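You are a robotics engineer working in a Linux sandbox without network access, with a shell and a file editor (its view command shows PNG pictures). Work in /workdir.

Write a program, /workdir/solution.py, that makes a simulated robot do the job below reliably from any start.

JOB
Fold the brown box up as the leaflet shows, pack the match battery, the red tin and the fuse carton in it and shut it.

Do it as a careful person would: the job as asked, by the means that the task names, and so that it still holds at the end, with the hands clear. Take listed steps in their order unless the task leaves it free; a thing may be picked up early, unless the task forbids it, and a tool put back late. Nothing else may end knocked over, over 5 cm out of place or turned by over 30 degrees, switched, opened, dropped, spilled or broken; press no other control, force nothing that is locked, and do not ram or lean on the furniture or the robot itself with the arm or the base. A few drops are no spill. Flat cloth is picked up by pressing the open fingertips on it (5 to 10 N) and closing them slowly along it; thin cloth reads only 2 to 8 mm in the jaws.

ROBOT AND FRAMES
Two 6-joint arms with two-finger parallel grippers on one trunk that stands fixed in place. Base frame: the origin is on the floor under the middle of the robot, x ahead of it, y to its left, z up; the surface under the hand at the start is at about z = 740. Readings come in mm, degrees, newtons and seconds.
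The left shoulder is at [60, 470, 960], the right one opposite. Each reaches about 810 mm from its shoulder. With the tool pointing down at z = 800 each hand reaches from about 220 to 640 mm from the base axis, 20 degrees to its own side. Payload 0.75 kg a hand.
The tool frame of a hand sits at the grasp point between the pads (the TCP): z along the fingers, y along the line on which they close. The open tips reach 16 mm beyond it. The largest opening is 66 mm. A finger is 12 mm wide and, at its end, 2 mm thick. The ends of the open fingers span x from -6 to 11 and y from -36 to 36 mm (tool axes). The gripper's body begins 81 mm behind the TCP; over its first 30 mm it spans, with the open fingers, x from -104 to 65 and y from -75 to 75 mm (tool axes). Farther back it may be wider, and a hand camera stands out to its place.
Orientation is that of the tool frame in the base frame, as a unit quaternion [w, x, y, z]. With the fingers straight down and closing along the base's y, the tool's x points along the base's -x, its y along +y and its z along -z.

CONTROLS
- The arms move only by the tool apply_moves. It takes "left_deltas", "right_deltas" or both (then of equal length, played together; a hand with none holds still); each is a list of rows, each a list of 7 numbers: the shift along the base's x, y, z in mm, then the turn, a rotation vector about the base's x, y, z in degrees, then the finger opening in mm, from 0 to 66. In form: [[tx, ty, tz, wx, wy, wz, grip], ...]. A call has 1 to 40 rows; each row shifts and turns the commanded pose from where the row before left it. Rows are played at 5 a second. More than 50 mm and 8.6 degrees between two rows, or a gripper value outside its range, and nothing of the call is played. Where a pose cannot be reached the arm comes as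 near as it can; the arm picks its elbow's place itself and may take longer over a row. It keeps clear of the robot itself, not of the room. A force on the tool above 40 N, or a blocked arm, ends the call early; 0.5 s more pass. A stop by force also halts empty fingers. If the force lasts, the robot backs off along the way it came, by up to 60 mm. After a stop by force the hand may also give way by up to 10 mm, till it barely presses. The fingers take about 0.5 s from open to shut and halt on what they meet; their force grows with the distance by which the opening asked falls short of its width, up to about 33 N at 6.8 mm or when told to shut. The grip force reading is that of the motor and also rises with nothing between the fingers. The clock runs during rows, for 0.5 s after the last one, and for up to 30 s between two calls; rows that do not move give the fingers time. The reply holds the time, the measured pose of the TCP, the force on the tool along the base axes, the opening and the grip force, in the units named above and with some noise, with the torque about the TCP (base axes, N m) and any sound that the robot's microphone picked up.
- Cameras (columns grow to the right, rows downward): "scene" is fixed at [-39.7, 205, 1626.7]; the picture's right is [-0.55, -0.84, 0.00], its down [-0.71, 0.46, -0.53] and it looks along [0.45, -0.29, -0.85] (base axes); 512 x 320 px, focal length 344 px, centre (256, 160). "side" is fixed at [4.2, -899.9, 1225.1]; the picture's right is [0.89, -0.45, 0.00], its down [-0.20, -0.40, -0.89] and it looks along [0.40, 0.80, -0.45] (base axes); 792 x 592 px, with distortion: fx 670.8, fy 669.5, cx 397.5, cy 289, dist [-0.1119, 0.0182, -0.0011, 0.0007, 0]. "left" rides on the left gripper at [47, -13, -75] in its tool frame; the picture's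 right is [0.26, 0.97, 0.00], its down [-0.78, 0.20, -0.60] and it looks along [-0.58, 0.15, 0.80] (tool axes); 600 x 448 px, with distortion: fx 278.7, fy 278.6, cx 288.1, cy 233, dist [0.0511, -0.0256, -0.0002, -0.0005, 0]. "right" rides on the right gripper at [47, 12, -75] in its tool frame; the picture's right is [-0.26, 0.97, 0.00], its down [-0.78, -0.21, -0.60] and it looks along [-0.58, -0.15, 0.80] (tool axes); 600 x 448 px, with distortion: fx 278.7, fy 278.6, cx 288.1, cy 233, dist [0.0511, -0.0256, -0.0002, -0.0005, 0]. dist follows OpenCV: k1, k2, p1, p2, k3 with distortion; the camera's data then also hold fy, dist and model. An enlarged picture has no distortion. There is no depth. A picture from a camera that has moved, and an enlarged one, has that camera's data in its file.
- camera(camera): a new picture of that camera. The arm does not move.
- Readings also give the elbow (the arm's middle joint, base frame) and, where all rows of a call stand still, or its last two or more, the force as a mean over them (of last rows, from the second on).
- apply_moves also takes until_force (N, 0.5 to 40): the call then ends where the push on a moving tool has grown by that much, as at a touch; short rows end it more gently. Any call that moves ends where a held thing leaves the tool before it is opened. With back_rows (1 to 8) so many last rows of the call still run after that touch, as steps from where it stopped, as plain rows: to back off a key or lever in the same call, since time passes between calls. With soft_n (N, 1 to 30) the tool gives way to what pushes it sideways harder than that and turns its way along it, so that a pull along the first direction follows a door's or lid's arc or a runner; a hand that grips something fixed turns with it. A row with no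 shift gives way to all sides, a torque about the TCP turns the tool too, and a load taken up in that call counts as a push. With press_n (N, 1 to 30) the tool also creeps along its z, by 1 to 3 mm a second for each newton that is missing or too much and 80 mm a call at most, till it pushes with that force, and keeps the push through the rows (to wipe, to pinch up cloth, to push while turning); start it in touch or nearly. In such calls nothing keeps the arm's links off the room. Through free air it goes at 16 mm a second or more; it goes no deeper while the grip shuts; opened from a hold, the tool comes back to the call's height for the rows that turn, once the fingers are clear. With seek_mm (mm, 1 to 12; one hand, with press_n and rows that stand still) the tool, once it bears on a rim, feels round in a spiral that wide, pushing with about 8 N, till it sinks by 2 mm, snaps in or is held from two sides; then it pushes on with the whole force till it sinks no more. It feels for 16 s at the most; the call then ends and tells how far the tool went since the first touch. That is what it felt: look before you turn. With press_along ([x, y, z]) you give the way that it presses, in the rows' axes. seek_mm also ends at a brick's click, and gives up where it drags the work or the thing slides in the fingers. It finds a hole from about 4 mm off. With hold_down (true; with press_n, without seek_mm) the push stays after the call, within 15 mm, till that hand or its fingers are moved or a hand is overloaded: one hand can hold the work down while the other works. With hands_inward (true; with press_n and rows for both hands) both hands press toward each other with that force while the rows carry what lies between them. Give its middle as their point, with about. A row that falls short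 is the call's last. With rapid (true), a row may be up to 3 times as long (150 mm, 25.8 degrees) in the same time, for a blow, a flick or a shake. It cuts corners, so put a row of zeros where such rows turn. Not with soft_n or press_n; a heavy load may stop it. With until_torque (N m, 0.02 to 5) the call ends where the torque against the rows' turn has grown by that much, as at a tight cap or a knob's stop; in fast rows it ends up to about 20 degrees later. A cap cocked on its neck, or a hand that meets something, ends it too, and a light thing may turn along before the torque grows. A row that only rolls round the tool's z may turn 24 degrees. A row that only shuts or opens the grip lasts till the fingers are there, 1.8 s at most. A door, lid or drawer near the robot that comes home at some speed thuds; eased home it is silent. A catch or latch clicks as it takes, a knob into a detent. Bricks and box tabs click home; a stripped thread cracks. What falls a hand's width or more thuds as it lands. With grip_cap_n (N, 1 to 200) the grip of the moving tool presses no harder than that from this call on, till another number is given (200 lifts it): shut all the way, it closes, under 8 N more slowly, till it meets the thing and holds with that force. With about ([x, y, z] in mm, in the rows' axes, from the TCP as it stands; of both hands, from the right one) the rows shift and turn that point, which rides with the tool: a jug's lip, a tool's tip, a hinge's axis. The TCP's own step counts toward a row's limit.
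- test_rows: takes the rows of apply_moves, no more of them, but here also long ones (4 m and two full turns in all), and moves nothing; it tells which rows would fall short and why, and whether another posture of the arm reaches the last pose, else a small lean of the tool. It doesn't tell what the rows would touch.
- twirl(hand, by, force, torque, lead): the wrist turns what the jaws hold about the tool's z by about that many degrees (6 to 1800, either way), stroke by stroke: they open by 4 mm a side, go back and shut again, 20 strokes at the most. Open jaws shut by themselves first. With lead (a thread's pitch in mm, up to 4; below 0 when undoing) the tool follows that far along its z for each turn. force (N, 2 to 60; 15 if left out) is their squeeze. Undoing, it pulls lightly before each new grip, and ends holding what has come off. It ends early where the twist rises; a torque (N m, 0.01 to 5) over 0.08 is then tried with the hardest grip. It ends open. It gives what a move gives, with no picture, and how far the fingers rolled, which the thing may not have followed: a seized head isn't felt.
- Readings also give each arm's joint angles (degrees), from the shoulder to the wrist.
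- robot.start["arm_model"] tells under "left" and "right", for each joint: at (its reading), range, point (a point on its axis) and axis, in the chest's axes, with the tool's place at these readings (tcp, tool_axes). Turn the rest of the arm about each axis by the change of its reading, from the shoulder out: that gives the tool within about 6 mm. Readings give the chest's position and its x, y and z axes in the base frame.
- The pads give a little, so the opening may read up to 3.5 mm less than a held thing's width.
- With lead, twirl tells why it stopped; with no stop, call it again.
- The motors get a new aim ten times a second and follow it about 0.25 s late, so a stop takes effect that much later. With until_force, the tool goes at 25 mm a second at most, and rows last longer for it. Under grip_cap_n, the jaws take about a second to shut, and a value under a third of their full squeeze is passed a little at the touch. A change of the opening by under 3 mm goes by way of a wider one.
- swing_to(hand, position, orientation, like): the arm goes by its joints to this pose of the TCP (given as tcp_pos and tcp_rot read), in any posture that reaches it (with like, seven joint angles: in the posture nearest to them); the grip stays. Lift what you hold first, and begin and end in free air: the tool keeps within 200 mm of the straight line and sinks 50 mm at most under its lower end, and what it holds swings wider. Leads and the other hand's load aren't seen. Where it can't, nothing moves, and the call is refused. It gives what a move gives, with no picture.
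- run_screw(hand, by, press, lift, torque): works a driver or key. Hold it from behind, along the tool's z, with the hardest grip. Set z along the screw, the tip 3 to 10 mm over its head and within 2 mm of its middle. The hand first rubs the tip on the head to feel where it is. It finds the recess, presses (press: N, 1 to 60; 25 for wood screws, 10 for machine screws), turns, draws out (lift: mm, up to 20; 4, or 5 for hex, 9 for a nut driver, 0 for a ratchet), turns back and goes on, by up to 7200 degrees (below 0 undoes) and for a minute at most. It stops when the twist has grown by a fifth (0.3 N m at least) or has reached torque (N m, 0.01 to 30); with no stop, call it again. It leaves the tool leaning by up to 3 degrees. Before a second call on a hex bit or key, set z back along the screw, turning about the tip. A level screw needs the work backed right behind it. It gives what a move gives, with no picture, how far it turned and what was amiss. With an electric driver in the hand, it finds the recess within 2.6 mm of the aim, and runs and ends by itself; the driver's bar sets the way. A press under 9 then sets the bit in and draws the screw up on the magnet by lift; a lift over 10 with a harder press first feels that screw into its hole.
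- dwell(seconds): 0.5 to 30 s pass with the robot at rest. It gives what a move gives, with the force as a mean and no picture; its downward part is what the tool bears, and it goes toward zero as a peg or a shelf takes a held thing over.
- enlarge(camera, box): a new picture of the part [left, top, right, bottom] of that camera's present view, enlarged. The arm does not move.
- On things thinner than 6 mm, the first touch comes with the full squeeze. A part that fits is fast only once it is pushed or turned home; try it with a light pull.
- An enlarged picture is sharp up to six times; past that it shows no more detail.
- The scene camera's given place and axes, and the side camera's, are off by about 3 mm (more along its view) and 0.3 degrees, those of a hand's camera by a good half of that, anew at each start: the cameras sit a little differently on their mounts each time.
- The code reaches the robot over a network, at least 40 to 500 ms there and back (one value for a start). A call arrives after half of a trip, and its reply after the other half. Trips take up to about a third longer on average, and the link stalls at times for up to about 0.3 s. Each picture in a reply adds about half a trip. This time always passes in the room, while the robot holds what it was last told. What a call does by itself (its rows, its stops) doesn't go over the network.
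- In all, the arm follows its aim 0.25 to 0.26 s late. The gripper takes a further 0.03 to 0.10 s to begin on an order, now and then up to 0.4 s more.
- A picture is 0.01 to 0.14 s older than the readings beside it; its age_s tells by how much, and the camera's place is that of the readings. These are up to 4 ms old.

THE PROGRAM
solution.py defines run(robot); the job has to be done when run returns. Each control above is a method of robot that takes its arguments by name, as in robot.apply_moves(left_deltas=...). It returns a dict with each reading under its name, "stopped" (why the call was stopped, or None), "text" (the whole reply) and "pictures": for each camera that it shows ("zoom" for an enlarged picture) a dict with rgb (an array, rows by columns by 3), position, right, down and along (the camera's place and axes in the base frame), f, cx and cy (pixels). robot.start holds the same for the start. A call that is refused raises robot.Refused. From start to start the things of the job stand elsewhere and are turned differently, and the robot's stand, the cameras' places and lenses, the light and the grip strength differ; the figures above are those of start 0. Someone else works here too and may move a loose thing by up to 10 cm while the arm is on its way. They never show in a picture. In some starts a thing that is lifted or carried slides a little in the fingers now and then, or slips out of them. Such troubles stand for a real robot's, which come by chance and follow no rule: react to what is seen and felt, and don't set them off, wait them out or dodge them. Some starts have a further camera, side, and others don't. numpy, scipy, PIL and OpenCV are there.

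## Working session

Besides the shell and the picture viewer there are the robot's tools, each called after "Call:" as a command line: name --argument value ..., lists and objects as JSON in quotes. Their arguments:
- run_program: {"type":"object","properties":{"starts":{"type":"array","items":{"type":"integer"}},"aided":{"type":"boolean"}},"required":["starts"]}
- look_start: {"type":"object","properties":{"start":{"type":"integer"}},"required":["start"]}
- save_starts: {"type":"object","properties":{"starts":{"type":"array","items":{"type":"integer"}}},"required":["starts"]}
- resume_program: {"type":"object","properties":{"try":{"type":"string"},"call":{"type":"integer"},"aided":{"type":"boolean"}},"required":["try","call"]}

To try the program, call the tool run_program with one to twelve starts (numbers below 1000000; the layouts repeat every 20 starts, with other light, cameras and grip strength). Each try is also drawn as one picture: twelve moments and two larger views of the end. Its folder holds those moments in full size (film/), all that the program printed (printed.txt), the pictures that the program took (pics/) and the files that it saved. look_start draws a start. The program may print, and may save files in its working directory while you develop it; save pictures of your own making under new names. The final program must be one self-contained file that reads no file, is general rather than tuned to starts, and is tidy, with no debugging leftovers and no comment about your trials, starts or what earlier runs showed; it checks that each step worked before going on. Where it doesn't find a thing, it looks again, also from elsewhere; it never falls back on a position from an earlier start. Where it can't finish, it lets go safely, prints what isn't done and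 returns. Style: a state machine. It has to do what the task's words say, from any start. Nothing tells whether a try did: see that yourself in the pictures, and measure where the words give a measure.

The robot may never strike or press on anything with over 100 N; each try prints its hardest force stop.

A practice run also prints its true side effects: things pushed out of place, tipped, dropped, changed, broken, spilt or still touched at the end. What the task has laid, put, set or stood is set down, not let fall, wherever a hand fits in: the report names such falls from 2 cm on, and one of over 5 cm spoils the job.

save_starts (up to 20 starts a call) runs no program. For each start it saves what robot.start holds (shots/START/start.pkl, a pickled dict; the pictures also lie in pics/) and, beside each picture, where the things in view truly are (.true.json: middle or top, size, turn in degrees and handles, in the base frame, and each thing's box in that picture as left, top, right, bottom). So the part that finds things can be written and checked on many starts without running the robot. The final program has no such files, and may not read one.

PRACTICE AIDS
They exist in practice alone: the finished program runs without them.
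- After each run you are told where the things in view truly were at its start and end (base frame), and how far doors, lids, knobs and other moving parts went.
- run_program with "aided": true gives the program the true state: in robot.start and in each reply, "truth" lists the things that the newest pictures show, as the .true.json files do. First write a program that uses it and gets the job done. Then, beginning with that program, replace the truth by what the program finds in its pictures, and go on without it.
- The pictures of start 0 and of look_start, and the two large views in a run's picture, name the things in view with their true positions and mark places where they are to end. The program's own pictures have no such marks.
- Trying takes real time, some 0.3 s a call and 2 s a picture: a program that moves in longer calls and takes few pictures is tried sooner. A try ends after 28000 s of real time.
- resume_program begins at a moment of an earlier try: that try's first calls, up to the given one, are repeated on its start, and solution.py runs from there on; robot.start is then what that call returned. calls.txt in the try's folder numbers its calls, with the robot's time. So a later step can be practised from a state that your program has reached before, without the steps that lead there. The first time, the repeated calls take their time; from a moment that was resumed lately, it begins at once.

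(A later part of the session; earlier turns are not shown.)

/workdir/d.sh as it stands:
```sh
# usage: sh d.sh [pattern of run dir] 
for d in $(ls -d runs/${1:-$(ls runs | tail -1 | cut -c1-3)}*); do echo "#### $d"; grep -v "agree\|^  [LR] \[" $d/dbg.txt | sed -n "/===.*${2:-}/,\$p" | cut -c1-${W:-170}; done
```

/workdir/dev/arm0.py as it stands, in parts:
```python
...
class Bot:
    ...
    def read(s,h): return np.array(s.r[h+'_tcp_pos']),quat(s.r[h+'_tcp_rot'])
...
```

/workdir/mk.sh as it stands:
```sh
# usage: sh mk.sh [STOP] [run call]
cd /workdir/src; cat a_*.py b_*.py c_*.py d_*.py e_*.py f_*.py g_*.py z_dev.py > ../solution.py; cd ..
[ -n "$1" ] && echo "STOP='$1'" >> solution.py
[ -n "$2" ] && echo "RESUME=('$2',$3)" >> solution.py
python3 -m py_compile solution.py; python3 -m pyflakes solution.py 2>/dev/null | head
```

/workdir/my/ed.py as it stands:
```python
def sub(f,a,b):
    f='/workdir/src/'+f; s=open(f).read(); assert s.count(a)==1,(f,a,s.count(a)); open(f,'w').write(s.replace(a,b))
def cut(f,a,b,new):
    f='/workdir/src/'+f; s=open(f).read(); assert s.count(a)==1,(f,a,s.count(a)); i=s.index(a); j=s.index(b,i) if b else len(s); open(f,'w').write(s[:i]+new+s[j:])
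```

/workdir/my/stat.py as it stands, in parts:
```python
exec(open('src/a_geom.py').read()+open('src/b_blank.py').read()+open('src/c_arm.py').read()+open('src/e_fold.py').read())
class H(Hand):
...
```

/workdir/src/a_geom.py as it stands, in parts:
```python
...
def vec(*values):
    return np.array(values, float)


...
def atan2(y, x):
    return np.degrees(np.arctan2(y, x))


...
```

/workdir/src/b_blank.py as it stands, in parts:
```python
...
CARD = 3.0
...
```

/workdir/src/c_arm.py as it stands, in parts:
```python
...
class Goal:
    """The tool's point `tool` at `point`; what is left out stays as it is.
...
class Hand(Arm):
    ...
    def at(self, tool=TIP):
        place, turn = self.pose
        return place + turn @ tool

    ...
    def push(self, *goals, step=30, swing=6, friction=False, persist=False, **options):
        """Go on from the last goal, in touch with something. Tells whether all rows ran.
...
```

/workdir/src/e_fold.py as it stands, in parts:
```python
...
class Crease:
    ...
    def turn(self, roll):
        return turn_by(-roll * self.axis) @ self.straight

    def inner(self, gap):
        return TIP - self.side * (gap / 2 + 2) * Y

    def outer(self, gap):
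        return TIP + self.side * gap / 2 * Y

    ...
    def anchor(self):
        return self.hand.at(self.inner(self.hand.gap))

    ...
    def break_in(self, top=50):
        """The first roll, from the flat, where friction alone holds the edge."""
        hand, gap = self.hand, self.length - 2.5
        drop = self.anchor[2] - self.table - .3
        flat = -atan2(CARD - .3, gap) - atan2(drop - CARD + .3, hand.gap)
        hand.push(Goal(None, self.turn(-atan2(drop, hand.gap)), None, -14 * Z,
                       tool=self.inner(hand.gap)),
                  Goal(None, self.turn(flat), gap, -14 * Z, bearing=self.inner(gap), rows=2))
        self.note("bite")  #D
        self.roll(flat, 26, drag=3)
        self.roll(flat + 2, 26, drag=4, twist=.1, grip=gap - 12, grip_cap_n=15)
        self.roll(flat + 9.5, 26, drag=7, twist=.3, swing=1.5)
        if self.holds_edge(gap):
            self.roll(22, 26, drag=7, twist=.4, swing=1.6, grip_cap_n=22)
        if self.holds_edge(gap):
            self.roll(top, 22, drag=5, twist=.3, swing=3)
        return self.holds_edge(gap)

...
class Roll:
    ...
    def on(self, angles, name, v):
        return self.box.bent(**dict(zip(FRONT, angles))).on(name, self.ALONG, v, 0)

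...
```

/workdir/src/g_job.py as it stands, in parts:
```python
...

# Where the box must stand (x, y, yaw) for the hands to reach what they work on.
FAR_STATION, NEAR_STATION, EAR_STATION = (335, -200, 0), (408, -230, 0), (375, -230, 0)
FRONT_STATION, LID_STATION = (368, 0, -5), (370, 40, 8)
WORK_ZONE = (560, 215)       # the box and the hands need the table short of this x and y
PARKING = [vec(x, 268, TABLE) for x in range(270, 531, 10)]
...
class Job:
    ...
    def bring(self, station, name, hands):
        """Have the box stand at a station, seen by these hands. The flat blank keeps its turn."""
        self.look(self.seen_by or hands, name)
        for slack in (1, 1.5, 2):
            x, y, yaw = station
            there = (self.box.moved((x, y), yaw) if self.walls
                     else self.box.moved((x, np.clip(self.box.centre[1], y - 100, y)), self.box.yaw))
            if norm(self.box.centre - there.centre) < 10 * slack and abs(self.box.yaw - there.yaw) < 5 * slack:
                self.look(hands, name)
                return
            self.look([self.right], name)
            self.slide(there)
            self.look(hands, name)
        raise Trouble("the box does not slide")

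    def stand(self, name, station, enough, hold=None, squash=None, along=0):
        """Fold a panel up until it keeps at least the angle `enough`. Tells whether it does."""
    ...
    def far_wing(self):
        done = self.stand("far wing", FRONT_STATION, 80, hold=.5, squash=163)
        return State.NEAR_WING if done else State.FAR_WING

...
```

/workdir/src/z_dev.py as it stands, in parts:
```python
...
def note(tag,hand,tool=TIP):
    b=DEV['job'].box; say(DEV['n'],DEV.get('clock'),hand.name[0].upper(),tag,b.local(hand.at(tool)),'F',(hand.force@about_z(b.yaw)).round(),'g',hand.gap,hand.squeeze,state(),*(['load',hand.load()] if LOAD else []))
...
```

```bash
cd /workdir; cat src/d_sight.py; W=200 sh d.sh 079 | tail -50
```

```text
# ---------------------------------------------------------------- pictures

def sample(image, pixels, outside=0.0):
    return ndimage.map_coordinates(image, [pixels[..., 1], pixels[..., 0]], order=1, cval=outside)


def filled(shape, polygons):
    mask = np.zeros(shape, np.uint8)
    for polygon in polygons:
        cv2.fillPoly(mask, [np.round(np.clip(polygon, -2e3, 3e3) * 16).astype(np.int32)], 1, shift=4)
    return mask


class View:
    """A picture, its pixels sorted by colour, and its camera."""

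    def __init__(self, picture, hand=None):
        self.focal = vec(picture["f"], picture.get("fy", picture["f"]))
        self.middle = vec(picture["cx"], picture["cy"])
        self.distortion = vec(*picture.get("dist", [0] * 5))
        self.place = vec(*picture["position"])
        self.axes = np.column_stack([picture[key] for key in ("right", "down", "along")])
        self.hand = hand
        if hand:
            place, turn = hand.read_pose
            self.joints = hand.joints
            self.place, self.axes = (self.place - place) @ turn, turn.T @ self.axes
        self.rgb = picture["rgb"]  #D
        r, g, b = np.moveaxis(cv2.GaussianBlur(picture["rgb"].astype(np.float32), (0, 0), .7), 2, 0)
        mat = (g - r > .07 * (g + r) + 2) & (g > 1.1 * b)
        red = (r > 2.1 * g) & (r > 50)
        yellow = (r > .95 * g) & (g > .62 * r) & (b < .34 * g) & (r > 60)
        card = (r > .97 * g) & (b < .86 * r) & (r > 45) & (r - b > 22) & ~red & ~yellow
        plain = ~(mat | red | yellow | card)
        patches, _ = ndimage.label(ndimage.binary_opening(plain, iterations=2))
        border = np.r_[patches[0], patches[-1], patches[:, 0], patches[:, -1]]
        reaches_out = ndimage.binary_dilation(np.isin(patches, border[border > 0]), iterations=2)
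        self.warmth = r - g
        self.mat, self.red, self.yellow, self.card = np.float32([mat, red, yellow, card])
        self.plain = np.float32(plain * np.where(reaches_out, .2, 1))

    def pose(self, errors=None):
        if not self.hand:
            return self.place, self.axes
        errors = self.hand.errors if errors is None else errors
        place, turn = self.hand.actual(self.joints, errors)
        return place + turn @ (self.place + errors[MOUNT]), turn @ turn_by(errors[AIM]) @ self.axes

    def project(self, points, pose=None):
        """Pixels; points behind or far beside the camera come to lie well outside the picture."""
        place, axes = pose or self.pose()
        seen = (points - place) @ axes
        depth = np.maximum(seen[..., 2], np.linalg.norm(seen[..., :2], axis=-1) / 2.2 + 1e-6)
        x, y = seen[..., 0] / depth, seen[..., 1] / depth
        k1, k2, p1, p2, k3 = self.distortion
        r = np.minimum(x * x + y * y, 2)
        grow = 1 + r * (k1 + r * (k2 + r * k3))
        return self.middle + self.focal * np.stack([x * grow + 2 * p1 * x * y + p2 * (r + 2 * x * x),
                                                    y * grow + 2 * p2 * x * y + p1 * (r + 2 * y * y)], -1)

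    def cover(self, thing):
        """The part of the picture that a thing fills."""
        pose, parts = self.pose(), np.arange(4)[:, None] / 4
        return filled(self.mat.shape, [
            self.project((a[:, None] + parts * (np.roll(a, -1, 0) - a)[:, None]).reshape(-1, 3), pose)
            for a in thing.corners()])

    def from_above(self, images, centre, cell, half):
        """Images of this view laid onto the level of a centre, in a square around it."""
        steps = np.arange(-half, half + 1) * cell
        pixels = np.float32(self.project(centre + steps[:, None, None] * Y + steps[:, None] * X))
        return [cv2.remap(image, pixels, None, cv2.INTER_LINEAR) for image in images]

    def shadow(self, thing, centre, cell, half):
        """The part of such a square that a thing hides."""
        eye = self.pose()[0]
        cast = [eye + (a - eye) * (centre[2] - eye[2]) / np.minimum(a[:, 2:] - eye[2], -20)
                for a in thing.corners()]
        return filled((2 * half + 1,) * 2, [(a - centre)[:, :2] / cell + half for a in cast])

    def edges(self, pixels, normals, reach):
        """Where the card ends and the mat begins, along each normal; NaN where that is not seen."""
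        steps = np.arange(-reach - 4, reach + 4.1, .5)
        line = pixels[:, None] + steps[:, None] * normals[:, None]
        warmth, card, mat = (sample(image, line) for image in (self.warmth, self.card, self.mat))
        k = np.arange(8, len(steps) - 9)
        outside = warmth[:, k + 7]
        half = (outside + np.maximum(warmth[:, k - 6], 0)) / 2
        before, after = warmth[:, k] - half, warmth[:, k + 1] - half
        crossing = (before > 0) & (after <= 0) & (card[:, k - 7] > .5) & (mat[:, k + 7] > .5)
        offsets = np.where(crossing, steps[k] + .5 * before / np.maximum(before - after, 1e-6), np.inf)
        nearest = offsets[np.arange(len(pixels)), abs(offsets).argmin(1)]
        return np.where(np.isfinite(nearest), nearest, np.nan)


def search(thing, views, radius, turns, cell):
    """The place within a radius, and the turn, at which a thing's shape best fits the views.

    The score is 1 where all of the thing and of the ground around it is seen in every view.
    """
    points = np.concatenate(thing.corners())
    centre = vec(*thing.centre[:2], points[:, 2].mean() if isinstance(thing, Item) else TABLE)
    extent = np.linalg.norm(points - centre, axis=1).max()
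    rim, half, reach = max(2, int(extent / 12 / cell)), int((1.2 * extent + 25) / cell), int(radius / cell)
    maps = [view.from_above(thing.shades(view), centre, cell, half + reach) for view in views]
    best = -np.inf, thing
    for turn in turns:
        turned, scores = thing.moved(thing.centre, thing.yaw + turn), 0
        for view, images in zip(views, maps):
            inside = view.shadow(turned, centre, cell, half)
            beside = cv2.dilate(inside, np.ones((3, 3)), iterations=rim) - inside
            for image, mask in zip(images, (inside, beside)):
                scores += cv2.matchTemplate(image, np.float32(mask / max(1, mask.sum())), cv2.TM_CCORR)
        row, column = np.unravel_index(scores.argmax(), scores.shape)
        score = scores[row, column] / (2 * len(views))
        if score > best[0]:
            best = score, turned.moved(thing.centre + cell * vec(column - reach, row - reach, 0), turned.yaw)
    return best


def rim_points():
    """Points along the edges of all panels: the panel's number, the point and the outward normal."""
    numbers, points, normals = [], [], []
    for number, panel in enumerate(PANELS.values()):
        corners = np.array(panel.outline, float)
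        for a, b in zip(corners, np.roll(corners, -1, 0)):
            count = int(norm(b - a) / 6)
            along = unit(b - a)
            normal = vec(along[1], -along[0]) * np.sign(cv2.contourArea(np.float32(corners), True))
            for part in (np.arange(count) + .5) / max(count, 1):
                numbers.append(number)
                points.append([*(a + (b - a) * part), CARD / 2])
                normals.append([*normal, 0])
    return np.array(numbers), np.array(points), np.array(normals)


RIM_PANEL, RIM, RIM_NORMAL = rim_points()


def placed(box, panels, points):
    turns, shifts = (np.array(part)[panels] for part in zip(*box.frames().values()))
    return np.einsum("nij,nj->ni", turns, points) + shifts


class Outline:
    """Points of the box's outline against the mat, paired with where a view shows them."""

    def __init__(self, view, box, reach):
        pose = view.pose()
        points = placed(box, RIM_PANEL, RIM)
        face, outward = (placed(box, RIM_PANEL, RIM + way) - points for way in (Z, RIM_NORMAL))
        tangent = np.cross(face, outward)
        across = np.cross(points - pose[0], tangent)
        across /= np.linalg.norm(across, axis=1, keepdims=True)
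        across *= np.sign((across * outward).sum(1, keepdims=True))
        edge = np.sign((across * face).sum(1, keepdims=True)) * CARD / 2
        points += edge * face
        pixels = view.project(points, pose)
        along = view.project(points + tangent, pose) - pixels
        normals = along[:, ::-1] * [1, -1] / (np.linalg.norm(along, axis=1, keepdims=True) + 1e-9)
        normals *= np.sign((normals * (view.project(points + across, pose) - pixels)).sum(1, keepdims=True))
        covered = view.cover(box)
        free = np.flatnonzero(np.all([sample(covered, pixels + step * normals, 1) == 0
                                      for step in (2, 4, 6, min(reach, 16))], 0))
        pixels, normals = pixels[free], normals[free]
        offsets = view.edges(pixels, normals, reach)
        found = np.isfinite(offsets)
        line = pixels + np.linspace(-reach, reach, 7)[:, None, None] * normals
        belied = np.all(sample(view.mat, line) > .5, 0) | np.all(sample(view.card, line) > .5, 0)
        self.belied = int((belied & ~found).sum())
        self.view, self.panels, self.normals = view, RIM_PANEL[free[found]], normals[found]
        self.points = (RIM + edge * Z)[free[found]]
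        self.pixels = pixels[found] + offsets[found, None] * self.normals
        self.scale = ((points[free[found]] - pose[0]) @ pose[1][:, 2]) / view.focal[0]

    def misses(self, box, errors):
        """By how many mm the picture's edge lies outside each point."""
        pixels = self.view.project(placed(box, self.panels, self.points), self.view.pose(errors))
        return (((self.pixels - pixels) * self.normals).sum(1) - errors[BLOOM]) * self.scale


class Sight:
    """Finds things with the hands' cameras, and learns the hands' errors from the box's outline."""

    NOISE = 2.5                           # mm, of one point of the outline; they err together

    def __init__(self, link):
        self.link, self.hands = link, [link.left, link.right]
        self.mount = {hand: View(link.robot.start["pictures"][hand.name], hand) for hand in self.hands}
        self.forget()

    def forget(self):
        self.doubt = np.diag(np.tile(ERROR_SPREAD, 2) ** 2)
        for hand in self.hands:
            hand.errors = np.zeros(len(ERROR_SPREAD))

    def picture(self, hand):
        return View(self.link.robot.camera(camera=hand.name)["pictures"][hand.name], hand)

    def fixed_views(self):
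        return [View(self.link.robot.camera(camera=name)["pictures"][name])
                for name in self.link.robot.start["pictures"] if name not in ("left", "right")]

    def view_from(self, hand, eye, target, across):
        """A picture from as near the eye as the hand gets, the target just over the fingers in it."""
        mount, gaze = self.mount[hand], unit(vec(0, -.3, 1))
        eye = vec(np.clip(eye[0], 235, 460), hand.sign * min(hand.sign * eye[1], 40), eye[2])
        home = unit((hand.shoulder - eye) * [1, 1, 0])
        shifts = [back * home - down * Z for back in range(-90, 520, 30) for down in (0, 40, 80)]
        for shift in sorted(shifts, key=norm):
            along, choices = unit(target - eye - shift), []
            for flip in (1, -1):
                right = flip * unit(across - (across @ along) * along)
                turn = (np.column_stack([right, np.cross(along, right), along])
                        @ np.array([X, np.cross(gaze, X), gaze]) @ mount.axes.T)
                if hand.reaches(eye + shift, turn, 8, mount.place):
                    choices.append((abs(hand.solve(eye + shift, turn, mount.place)[5]), flip, turn))
            if choices and eye[2] + shift[2] > TABLE + 190:
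                turn = min(choices)[2]
                hand.travel(eye + shift + turn @ (TIP - mount.place), turn, OPEN)
                break
        return self.picture(hand)

    def adjust(self, box, views, spread, reaches):
        """Fit the box's place, the angles in `spread` and the hands' errors to the outline."""
        names, size = list(spread), len(ERROR_SPREAD)
        count = 3 + len(names)
        prior = np.r_[box.centre[:2], box.yaw, [box.angle[name] for name in names],
                      self.hands[0].errors, self.hands[1].errors]
        weight = np.diag(np.r_[vec(30, 30, 8, *spread.values()) ** -2, np.zeros(2 * size)])
        weight[count:, count:] = np.linalg.inv(self.doubt)

        def shaped(x):
            return box.moved(x[:2], x[2]).bent(**dict(zip(names, x[3:count])))

        def linearised(outline, x):
            first = count + size * self.hands.index(outline.view.hand)
            misses, slopes = outline.misses(shaped(x), x[first:first + size]), np.zeros((len(x), len(outline.scale)))
            for i in [*range(count), *range(first, first + size)]:
                y = x + .01 * np.eye(len(x))[i]
                slopes[i] = (outline.misses(shaped(y), y[first:first + size]) - misses) / .01
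            return misses, slopes.T

        x = prior
        for reach in reaches:
            misses, slopes = map(np.concatenate, zip(*[linearised(Outline(view, shaped(x), reach), x)
                                                       for view in views]))
            change = np.zeros(len(x))
            for _ in range(8):
                trust = self.NOISE ** -2 / (1 + ((misses + slopes @ change) / max(1, reach / 4)) ** 2)
                information = slopes.T @ (trust[:, None] * slopes) + weight
                change = -np.linalg.solve(information, slopes.T @ (trust * misses) + weight @ (x - prior))
            x = x + change
            self.hands[0].errors, self.hands[1].errors = x[count:].reshape(2, size)
        return shaped(x), np.linalg.inv(information)[count:, count:]

    @staticmethod
    def agreement(box, views, reach=6, within=2.5):
        """How many points of the outline the views bear out, and how many they belie."""
        outlines = [Outline(view, box, reach) for view in views]
        misses = np.concatenate([o.misses(box, o.view.hand.errors) for o in outlines])
        near = int((abs(misses) < within).sum())
        say("   agree", near, len(misses) - near, sum(o.belied for o in outlines), "mm %.1f" % np.median(np.r_[abs(misses), 0]))  #D
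        return near, len(misses) - near + sum(o.belied for o in outlines)

    def fit(self, box, views, loose=(), reaches=(12, 8, 5, 5)):
        """The box as the views show it, or None; the loose panels may stand at any angle."""
        before, expected = [hand.errors for hand in self.hands], box.angle
        spread = {name: 12 if name in loose else 4 for name in PANELS if name in loose or box.angle[name]}
        for _ in range(2 if loose else 1):
            for name in loose:
                box = self.swung(box, views, name, expected[name])
            self.hands[0].errors, self.hands[1].errors = before
            box, doubt = self.adjust(box, views, spread, reaches)
        seen, belied = self.agreement(box, views)
        if seen > max(30, 2.5 * belied):
            self.doubt = doubt + np.diag(np.tile(ERROR_SPREAD / 50, 2) ** 2)
            return box
        self.hands[0].errors, self.hands[1].errors = before
        return None

    @staticmethod
    def swung(box, views, name, expected):
        """The box with one panel at the angle at which it covers the most card and the least mat."""
        def score(angle):
            state = box.bent(**{name: angle})
            return (sum(float((view.cover(state) * (view.card - view.mat)).sum()) for view in views)
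                    - 3 * abs(angle - expected))
        return box.bent(**{name: max([expected, *range(0, 115, 6)], key=score)})

    def confirm(self, hand, thing):
        """Make sure, just before touching a thing, that it still lies where it was seen."""
        view = self.picture(hand)
        if isinstance(thing, Box):
            seen, belied = self.agreement(thing, [view], 16, 7)
            stayed = belied <= max(12, seen)
        else:
            score, found = search(thing, [view], 24, (0,), 2)
            say("   glance %.2f" % score, found.centre - thing.centre)  #D
            stayed = score > .25 and norm(found.centre - thing.centre) < 10
        if not stayed:
            raise Trouble("a thing is no longer where it was seen")
36 563.2 L roll [47.2 49.8 64.8] F [ 1.  3. -0.] g 52.3 3.3 inner:88 nfe:87 ffe:87 front:79 ns:81 | 374 0 -6
     plan ((88, 5, 68), 38, 0, 2.5) [52.  50.5 73.8] 52
37 565.0 L roll [45.  43.5 56.9] F [1. 1. 4.] g 49.5 0.4 inner:92 ffe:89 front:86 | 374 0 -6
     plan ((89, 8, 84), 33, 5, 1) [52.  46.2 60.1] 50
38 566.2 L roll [41.  40.1 43.4] F [-5.  4.  5.] g 50.0 1.4 inner:105 nfe:90 front:89 fs:82 | 374 0 -6
     plan ((90, 10, 98), 25, 8, 1) [52.  46.2 48.2] 49
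   >> 39 stopped in row 3 (left hand): the held thing left the tool; the commanded pose is now the measured one
40 568.7 L roll [42.3 43.8 38.9] F [ 1. -2.  8.] g 46.6 2.0 inner:111 top:11 ffe:90 | 374 0 -7
     plan ((90, 11, 110), 16, 12, 1) [52.  49.6 39.6] 46
41 570.5 L roll [42.4 47.7 34.8] F [-4.  0. 11.] g 41.0 4.2 inner:114 top:15 ns:84 fs:84 | 374 0 -7
     plan ((90, 13, 118), 14, 12, 1) [52.  53.3 33.7] 40
42 571.8 L roll [42.4 52.5 28.7] F [-8.  5. 13.] g 33.3 15.5 top:25 | 374 0 -7
     plan ((90, 22, 122), 14, 11, 1) [52.  58.8 26.9] 30
43 573.0 L roll [43.1 58.9 23.2] F [-5.  4. 11.] g 25.0 28.2 inner:117 top:36 ns:86 fs:86 | 375 -1 -7
     plan ((90, 34, 124), 14, 9, 1) [52.  66.  21.1] 21
44 574.2 L roll [44.2 68.2 18.9] F [-7.  6.  7.] g 14.5 8.6 inner:122 top:48 | 376 -1 -7
     plan ((90, 47, 123), 14, 7, 1) [52.  72.9 17.5] 13
45 575.6 L roll [44.3 73.8 16.4] F [-4.  2.  5.] g 8.7 13.0 top:58 ns:88 fs:88 | 376 -1 -7
     plan ((90, 58, 122), 14, 6, 0) [52.  79.1 15.6] 7
46 576.8 L rolled [47.5 78.8 16.6] F [1. 0. 0.] g 8.6 13.2 inner:120 | 379 -1 -7
56 588.8 R press 36 [-85.9  80.8  57.3] F [ 3.  8. 25.] g 10.4 1.7 inner:118 top:62 | 379 -1 -6
57 590.0 L draw [47.9 78.8 15. ] F [-6.  4. 17.] g 8.9 14.1 inner:106 top:75 | 379 -1 -6
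   >> 58 heard: click, click
   >> 59 stopped in row 3 (right hand): the force on the tool passed its limit at 47 N (the readings are from after the stop); the commanded pose is now the measured one
59 592.1 R press 42 [-84.9  79.6  55. ] F [-2. -6.  2.] g 9.3 0.0 inner:90 top:90 ns:89 fs:89 | 379 -1 -6 tilt 1
69 611.5 LOOK 2 fs:90 ns:90 ffe:83 nfe:81 fbe:85 nbe:87 front:89 top:79 inner:100 | 378.0 -6.3 -7.0   TRUE inner:91 nfe:90 top:88 ffe:90 front:89 ns:89 fs:89 nbe:83 fbe:84 | 380 -1 -7
===== 69 611.5 FAR_WING
73 619.2   pinched in [-0.3 15.5] out [ 3.6 15.5] phi 0 F [1. 7. 1.] g 1.9 33.3  | 379 -1 -6
74 620.0 R hauled [-99.8   0.7  18.5] F [ 2.  5. -3.] g 1.9 32.0  | 373 5 -5
75 620.8 R hauled [-103.1   -0.8   18.9] F [ 3. 11. -3.] g 1.9 32.8  | 369 5 -4
77 623.5   left in [-12.6  81.3] out [33.3 80.8] phi -1 F [-0. -1. -4.] g 44.0 0.0  | 369 6 -4
81 628.5 LOOK 3 fs:90 ns:89 ffe:83 nfe:81 fbe:85 nbe:87 front:89 top:79 inner:100 | 367.5 1.5 -4.9   TRUE inner:91 nfe:90 top:88 ffe:90 front:89 ns:89 fs:89 nbe:83 fbe:84 | 369 6 -4
86 635.4   table in [-12.9   2.7] out [54.4 -3.3] phi -5 F [ 3.  1. 14.] g 65.6 0.0  | 369 6 -4
88 637.9   landed in [-12.7  -0.4] out [55.3 -0.6] phi -0 F [ 0. -1. 15.] g 66.0 0.0  | 369 6 -4
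89 639.1   bite in [-0.5  1.8] out [41.6 -0.5] phi -3 F [-6. -4. 14.] g 40.1 0.1  | 370 7 -4
90 639.9   roll in [-1.   1.9] out [41.3 -0.6] phi -3 F [ 0. -0. 21.] g 40.4 1.6  | 370 7 -4
91 641.2   roll in [ 9.1 -0.2] out [40.2 -0.8] phi -1 F [ 7.  3. 23.] g 29.1 3.3  | 368 7 -4
92 642.9   roll in [ 9.1 -0.6] out [38.3  2. ] phi 5 F [ 9.  1. 26.] g 27.3 0.1  | 368 7 -4
94 645.7   left in [-0.3 66.8] out [45.3 70.9] phi 5 F [ 1.  0. -4.] g 43.8 0.0  | 365 8 -5
98 650.7 LOOK 4 fs:89 ns:90 ffe:83 nfe:81 fbe:85 nbe:87 front:89 top:79 inner:100 fw:1 | 363.2 3.6 -5.3   TRUE inner:91 nfe:90 top:88 ffe:90 front:89 ns:89 fs:89 nbe:83 fbe:84 | 365 8 -5
===== 98 650.7 FAR_WING
103 657.6   table in [-14.4   2.6] out [52.8 -3.2] phi -5 F [-2. -1. 11.] g 65.5 0.1  | 365 8 -5
105 660.0   landed in [-14.1  -0.5] out [54.  -0.4] phi 0 F [ 1.  1. 15.] g 66.1 1.0  | 365 8 -5
106 661.2   bite in [-0.6  1.1] out [41.2 -0.5] phi -2 F [-5. -3. 15.] g 39.8 0.1  | 367 8 -5
107 662.1   roll in [-1.1  1.8] out [41.2 -0.7] phi -3 F [-1. -0. 21.] g 40.3 1.6  | 367 8 -5
108 663.1   roll in [7.1 0. ] out [39.3 -0.9] phi -2 F [10.  5. 24.] g 30.3 2.5  | 365 8 -5
109 665.4   roll in [ 6.9 -0.8] out [35.7  2.1] phi 6 F [ 5. -1. 27.] g 27.0 0.0  | 365 8 -5
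111 668.7   left in [-2.2 68.8] out [43.8 73.7] phi 6 F [-1.  1. -4.] g 44.3 0.0  | 363 9 -6
115 673.7 LOOK 5 fs:90 ns:90 ffe:82 nfe:81 fbe:85 nbe:87 front:90 top:79 inner:100 fw:2 | 361.2 4.9 -6.2   TRUE inner:91 nfe:90 top:88 ffe:90 front:89 ns:89 fs:89 nbe:83 fbe:84 | 363 9 -6
===== 115 673.7 FAR_WING
```

```bash
cd /workdir; cat my/ed.py; cat > my/e1.py <<'EOF'
exec(open('/workdir/my/ed.py').read())
cut('e_fold.py','''        hand, gap = self.hand, self.length - 2.5
        drop =''','''        self.note("bite")''','''        hand, gap, wide = self.hand, self.length - 2.5, self.hand.gap
        flat = 2.5 - atan2(CARD, wide)
        for _ in range(3):
            above = hand.at(self.outer(wide))[2] - self.table
            if above > .8:
                flat -= atan2(above, wide)
                hand.push(Goal(None, self.turn(flat), None, -14 * Z, tool=self.inner(wide)))
                self.note("lowered")  #D
        flat -= atan2(CARD, gap) - atan2(CARD, wide)
        hand.push(Goal(None, self.turn(flat), None, -14 * Z, tool=self.inner(wide)),
                  Goal(None, None, gap, -14 * Z, bearing=self.inner(gap), rows=2))
''')
EOF
python3 my/e1.py; sed -n 68,98p src/e_fold.py; grep -h "table in\|landed\|bite" runs/069*/dbg.txt runs/06[0-8]*/dbg.txt | cut -c1-120 | tail -40
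```

```text
def sub(f,a,b):
    f='/workdir/src/'+f; s=open(f).read(); assert s.count(a)==1,(f,a,s.count(a)); open(f,'w').write(s.replace(a,b))
def cut(f,a,b,new):
    f='/workdir/src/'+f; s=open(f).read(); assert s.count(a)==1,(f,a,s.count(a)); i=s.index(a); j=s.index(b,i) if b else len(s); open(f,'w').write(s[:i]+new+s[j:])
            self.note("table")  #D
        hand.push(Goal(spot, self.turn(flat + 2.5), tool=inner, rows=2),
                  Goal(force=-14 * Z, tool=inner, rows=2))
        hand.bear(Goal(self.anchor, self.turn(flat + 2.5), force=-14 * Z, tool=inner, rows=2))
        self.note("landed")  #D

    def holds_edge(self, gap):
        return self.hand.gap > gap - 9 and self.hand.squeeze > 5

    def break_in(self, top=50):
        """The first roll, from the flat, where friction alone holds the edge."""
        hand, gap, wide = self.hand, self.length - 2.5, self.hand.gap
        flat = 2.5 - atan2(CARD, wide)
        for _ in range(3):
            above = hand.at(self.outer(wide))[2] - self.table
            if above > .8:
                flat -= atan2(above, wide)
                hand.push(Goal(None, self.turn(flat), None, -14 * Z, tool=self.inner(wide)))
                self.note("lowered")  #D
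        flat -= atan2(CARD, gap) - atan2(CARD, wide)
        hand.push(Goal(None, self.turn(flat), None, -14 * Z, tool=self.inner(wide)),
                  Goal(None, None, gap, -14 * Z, bearing=self.inner(gap), rows=2))
        self.note("bite")  #D
        self.roll(flat, 26, drag=3)
        self.roll(flat + 2, 26, drag=4, twist=.1, grip=gap - 12, grip_cap_n=15)
        self.roll(flat + 9.5, 26, drag=7, twist=.3, swing=1.5)
        if self.holds_edge(gap):
            self.roll(22, 26, drag=7, twist=.4, swing=1.6, grip_cap_n=22)
        if self.holds_edge(gap):
            self.roll(top, 22, drag=5, twist=.3, swing=3)
        return self.holds_edge(gap)
17 215.3   table in [-9.1  3.7] out [58.2 -2.1] phi -5 F [ 1.  1. 10.] g 65.6 0.0  | 414 -220 0
19 217.7   landed in [-7.5  0.6] out [60.6  0.6] phi 0 F [-1.  0. 18.] g 66.1 0.6  | 414 -220 0
20 219.4   bite in [-1.4  0.7] out [52.3 -1.7] phi -3 F [-2.  1. 17.] g 51.7 13.6  | 412 -220 0
123 442.2   table in [-10.   4.] out [57.8 -2. ] phi -5 F [ 0. -1. 11.] g 66.1 0.5  | 377 -229 -1
125 444.6   landed in [-9.8  0.7] out [58.4  0.6] phi -0 F [-6.  5. 11.] g 66.2 0.7  | 377 -229 -1
126 445.8   bite in [0.2 0.7] out [50.3 -1.5] phi -3 F [-7.  7. 10.] g 48.2 3.2  | 378 -230 -1
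16 565.0 table in [-15.2  -2.5   4.8] out [50.7 -1.8] phi -6 F [-0. -1. 10.] g 64.3 0.0 near wing 1.1  384 -8 3
18 567.5 landed in [-12.2   1.4   0.3] out [53.9  0.1] phi -0 F [-3. -2. 16.] g 64.1 0.1 near wing 1.1  384 -8 3
19 568.7 bite in [-0.3  1.8  0.6] out [42.1 -0.4] phi -1 F [2. 2. 2.] g 40.5 4.2 near wing 2.0  384 -8 3
28 580.2 table in [-14.1  -0.2   4.2] out [52.3 -2.2] phi -5 F [-2. -2. 14.] g 64.7 0.1 near wing 0.2  385 -8 4
30 582.7 landed in [-10.5   2.3   0.3] out [56.2  0.1] phi -0 F [-1.  0. 18.] g 64.7 0.0 near wing 0.2  384 -8 4
31 584.5 bite in [-1.7  2.2  0.7] out [44.2 -1.8] phi -3 F [-2. -1. 19.] g 44.0 12.9 near wing 0.0  384 -8 4
65 644.4 table in [-12.9   0.9   3.8] out [53.9 -2.6] phi -5 F [-2.  4. 11.] g 65.1 0.1 flap 0.9  378 -8 5
67 646.9 landed in [-10.4  -2.9  -0.1] out [57.  -0.3] phi -0 F [ 0.  1. 14.] g 65.4 0.1 flap 0.9  378 -8 5
68 648.6 bite in [-4.5 -3.  -0.1] out [40.7 -2.6] phi -3 F [-1.  2. 17.] g 43.3 8.4 flap 0.0  378 -10 5
114 191.3   table in [-7.5  4.3] out [59.6 -1.2] phi -5 F [-1.  0. 17.] g 65.4 0.1  | 328 -270 1
116 193.7   landed in [-8.3  1.4] out [59.8  1.5] phi 0 F [-1. -0. 14.] g 66.1 0.1  | 328 -270 1
117 194.9   bite in [-1.1  1.8] out [50.6 -0.3] phi -2 F [-9. -4. 13.] g 49.7 5.0  | 330 -270 0
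168 286.4   table in [-10.5  18.3] out [57.5 12.3] phi -5 F [-1. -2.  3.] g 66.2 0.1  | 376 -230 0
170 288.2   landed in [-2.7 12.6] out [65.5 13.2] phi 1 F [4. 4. 1.] g 66.2 0.1  | 376 -230 0
171 289.4   bite in [ 5.1 11.9] out [54.8 12.1] phi 0 F [1. 2. 1.] g 47.7 0.1  | 376 -230 0
187 309.0   table in [-10.2  17.9] out [57.6 12.3] phi -5 F [-1. -1.  3.] g 66.0 0.1  | 375 -231 0
189 311.0   landed in [-4.  12.9] out [64.  13.4] phi 0 F [3. 4. 2.] g 66.0 0.1  | 375 -231 0
190 312.1   bite in [ 2.4 13. ] out [52.6 12.9] phi -0 F [-1. -1.  1.] g 48.2 0.0  | 375 -231 0
206 330.9   table in [-9.9 17.8] out [57.8 12.1] phi -5 F [-1. -2.  2.] g 66.0 0.0  | 375 -231 0
208 332.7   landed in [-3.3 11.2] out [64.7 11.9] phi 1 F [4. 4. 2.] g 66.0 0.0  | 375 -231 0
209 333.9   bite in [ 5.4 12. ] out [55.4 13.1] phi 1 F [2. 2. 3.] g 48.1 0.0  | 375 -231 0
75 131.0   table in [-9.   3.5] out [58.7 -2.6] phi -5 F [-1. -1.  9.] g 65.9 0.1  | 342 -189 -30
77 133.4   landed in [-9.   0.3] out [58.9  0.2] phi -0 F [ 0.  0. 10.] g 65.9 0.1  | 342 -189 -30
78 134.7   bite in [-2.1  0.1] out [49.2 -2.3] phi -3 F [-4. -4.  9.] g 49.4 4.3  | 342 -189 -30
128 216.5   table in [-10.   15.6] out [57.5  9.3] phi -5 F [ 0. -0.  3.] g 65.8 0.0  | 386 -223 0
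130 218.9   landed in [-7.1  0.6] out [60.4  1.1] phi 0 F [ 4.  6. 22.] g 65.5 0.1  | 386 -223 0
131 220.4   bite in [-2.   0.7] out [48.3  6.9] phi 7 F [-0.  1. 11.] g 48.7 0.5  | 381 -222 0
147 240.2   table in [-9.7 14.8] out [58.   8.8] phi -5 F [-1.  0.  3.] g 66.0 0.1  | 379 -222 1
149 242.0   landed in [-3.6  8.7] out [64.4  9.7] phi 1 F [3. 3. 1.] g 66.0 0.0  | 379 -222 1
150 243.2   bite in [4.1 9. ] out [53.7  9.4] phi 1 F [-0. -1.  0.] g 47.6 0.0  | 379 -222 1
166 262.6   table in [-11.   14.1] out [56.9  8.3] phi -5 F [0. 1. 0.] g 66.1 0.0  | 379 -223 1
168 264.5   landed in [-2.8  8.9] out [65.3 10. ] phi 1 F [3. 3. 2.] g 66.1 0.1  | 379 -223 1
169 265.8   bite in [3.5 9.6] out [53.4  9.7] phi 0 F [-3. -4. -1.] g 47.9 0.0  | 379 -223 1
```

```bash
cd /workdir; cat > my/e1.py <<'EOF'
exec(open('/workdir/my/ed.py').read())
cut('e_fold.py','''        hand, gap, wide = self.hand, self.length - 2.5, self.hand.gap''','''        self.note("bite")''','''        hand, gap, wide = self.hand, self.length - 2.5, self.hand.gap
        drop = self.anchor[2] - self.table - .3
        flat = -atan2(CARD - .3, gap) - atan2(drop - CARD + .3, wide)
        lowered = 2.5 - atan2(CARD, wide)
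        for _ in range(3):
            above = hand.at(self.outer(wide))[2] - self.table
            if above > .8:
                lowered -= atan2(above, wide)
                hand.push(Goal(None, self.turn(lowered), None, -14 * Z, tool=self.inner(wide)))
                self.note("lowered")  #D
        lowered -= atan2(CARD, gap) - atan2(CARD, wide)
        hand.push(Goal(None, self.turn(lowered), gap, -14 * Z, bearing=self.inner(gap), rows=2))
''')
sub('g_job.py','''# Where the box must stand (x, y, yaw) for the hands to reach what they work on.
FAR_STATION, NEAR_STATION, EAR_STATION = (335, -200, 0), (408, -230, 0), (375, -230, 0)
FRONT_STATION, LID_STATION = (368, 0, -5), (370, 40, 8)
''','''# Where the box must stand (x, y, yaw, and how exactly) for the hands to reach what they work on.
FAR_STATION, NEAR_STATION, EAR_STATION = (335, -200, 0, 10), (408, -230, 0, 10), (375, -230, 0, 10)
FRONT_STATION, WING_STATION, LID_STATION = (368, 0, -5, 10), (368, 0, -5, 22), (370, 40, 8, 10)
''')
sub('g_job.py','''        for slack in (1, 1.5, 2):
            x, y, yaw = station
''','''        x, y, yaw, within = station
        for slack in within * vec(1, 1.5, 2):
''')
sub('g_job.py','''< 10 * slack and abs(self.box.yaw - there.yaw) < 5 * slack:''','''< slack and abs(self.box.yaw - there.yaw) < slack / 2:''')
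sub('g_job.py','''self.stand("far wing", FRONT_STATION,''','''self.stand("far wing", WING_STATION,''')
EOF
python3 my/e1.py; ls runs/079*/cp*; sh mk.sh '' 079_start9 325
```

```text
runs/079_start9/cp0256.pkl
runs/079_start9/cp0325.pkl
runs/079_start9/cp0354.pkl
runs/079_start9/cp0371.pkl
```

Call:
resume_program --try "079_start9" --call 325 --aided true

```text
start 9: the program ran to its end; ended at 1067 s after 247 calls; force stops 1, the hardest at 47 N; side effects: none; picture: runs/080_start9/film.png
truly, at the start (base frame, mm): brown box middle [422.0, -148.0, 741.0], turned 149.0 degrees; match battery middle [602.0, 150.0, 749.0], turned 8.0 degrees; brown box inside top [421.0, -149.0, 743.0], turned 149.0 degrees; red tin middle [600.0, 40.0, 751.0], turned 56.0 degrees; fuse carton middle [468.0, 115.0, 750.0], turned -58.0 degrees; brown box right back ear middle [256.0, -179.0, 741.0], turned to 0.0 degrees (shut 90.0, open 0.0); brown box back wall middle [364.0, -244.0, 741.0], turned to -0.0 degrees (shut 90.0, open 0.0); brown box right side middle [313.0, -83.0, 741.0], turned to 0.0 degrees (shut 90.0, open 0.0); brown box right lid wing middle [208.0, -279.0, 741.0], turned to 0.0 degrees (shut 90.0, open 0.0); brown box right front ear middle [371.0, 14.0, 741.0], turned to -0.0 degrees (shut 90.0, open 0.0); brown box lid middle [309.0, -336.0, 741.0], turned to 0.0 degrees (shut 90.0, open 0.0); brown box left back ear middle [474.0, -309.0, 741.0], turned to 0.0 degrees (shut 90.0, open 0.0); brown box front wall middle [480.0, -52.0, 741.0], turned to -0.0 degrees (shut 90.0, open 0.0); brown box left side middle [531.0, -213.0, 741.0], turned to 0.0 degrees (shut 90.0, open 0.0); brown box left lid wing middle [408.0,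 -399.0, 741.0], turned to 0.0 degrees (shut 90.0, open 0.0); brown box wall top middle [495.0, -27.0, 741.0], turned to -0.0 degrees (shut 90.0, open 0.0)
truly, at the end (base frame, mm): brown box middle [348.0, 47.0, 741.0], turned -163.0 degrees; match battery middle [356.0, 10.0, 752.0], turned 105.0 degrees; brown box inside top [349.0, 46.0, 743.0], turned -163.0 degrees; red tin middle [325.0, 56.0, 754.0], turned 57.0 degrees; fuse carton middle [406.0, 65.0, 753.0], turned 9.0 degrees; brown box right front ear middle [255.0, 106.0, 767.0], turned to 89.6 degrees (shut 90.0, open 0.0); brown box wall top middle [324.0, 127.0, 793.0], turned to 88.0 degrees (shut 90.0, open 0.0); brown box front wall middle [323.0, 130.0, 767.0], turned to 89.4 degrees (shut 90.0, open 0.0); brown box inner wall middle [325.0, 124.0, 768.0], turned to 91.2 degrees (shut 90.0, open 0.0); brown box right side middle [251.0, 18.0, 767.0], turned to 89.3 degrees (shut 90.0, open 0.0); brown box left front ear middle [393.0, 148.0, 767.0], turned to 89.6 degrees (shut 90.0, open 0.0); brown box right back ear middle [304.0, -57.0, 767.0], turned to 82.8 degrees (shut 90.0, open 0.0); brown box left side middle [445.0, 77.0, 767.0], turned to 90.0 degrees (shut 90.0, open 0.0); brown box lid flap middle [439.0, -247.0, 761.0], turned to 70.2 degrees (shut 90.0, open 0.0); brown box back wall middle [381.0, -60.0, 741.0], turned to 0.0 degrees (shut 90.0, open 0.0); brown box left back ear middle [444.0, -14.0, 767.0], turned to 83.7 degrees (shut 90.0, open 0.0)
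truly, parts that move: brown box right back ear turns from 90 (shut) to 0 (open) degrees: 0 at the start, 0 to 83.4 on the way, 82.8 at the end; brown box back wall turns from 90 (shut) to 0 (open) degrees: -0 at the start, -0.6 to 0.4 on the way, 0 at the end; brown box right side turns from 90 (shut) to 0 (open) degrees: 0 at the start, 0 to 89.5 on the way, 89.3 at the end; brown box right lid wing turns from 90 (shut) to 0 (open) degrees: 0 at the start, 0 to 156.9 on the way, 85.8 at the end; brown box right front ear turns from 90 (shut) to 0 (open) degrees: -0 at the start, -0 to 90.5 on the way, 89.6 at the end; brown box lid turns from 90 (shut) to 0 (open) degrees: 0 at the start, -0.1 to 0.3 on the way, -0 at the end; brown box left back ear turns from 90 (shut) to 0 (open) degrees: 0 at the start, 0 to 84.3 on the way, 83.7 at the end; brown box front wall turns from 90 (shut) to 0 (open) degrees: -0 at the start, -0 to 90.5 on the way, 89.4 at the end
```

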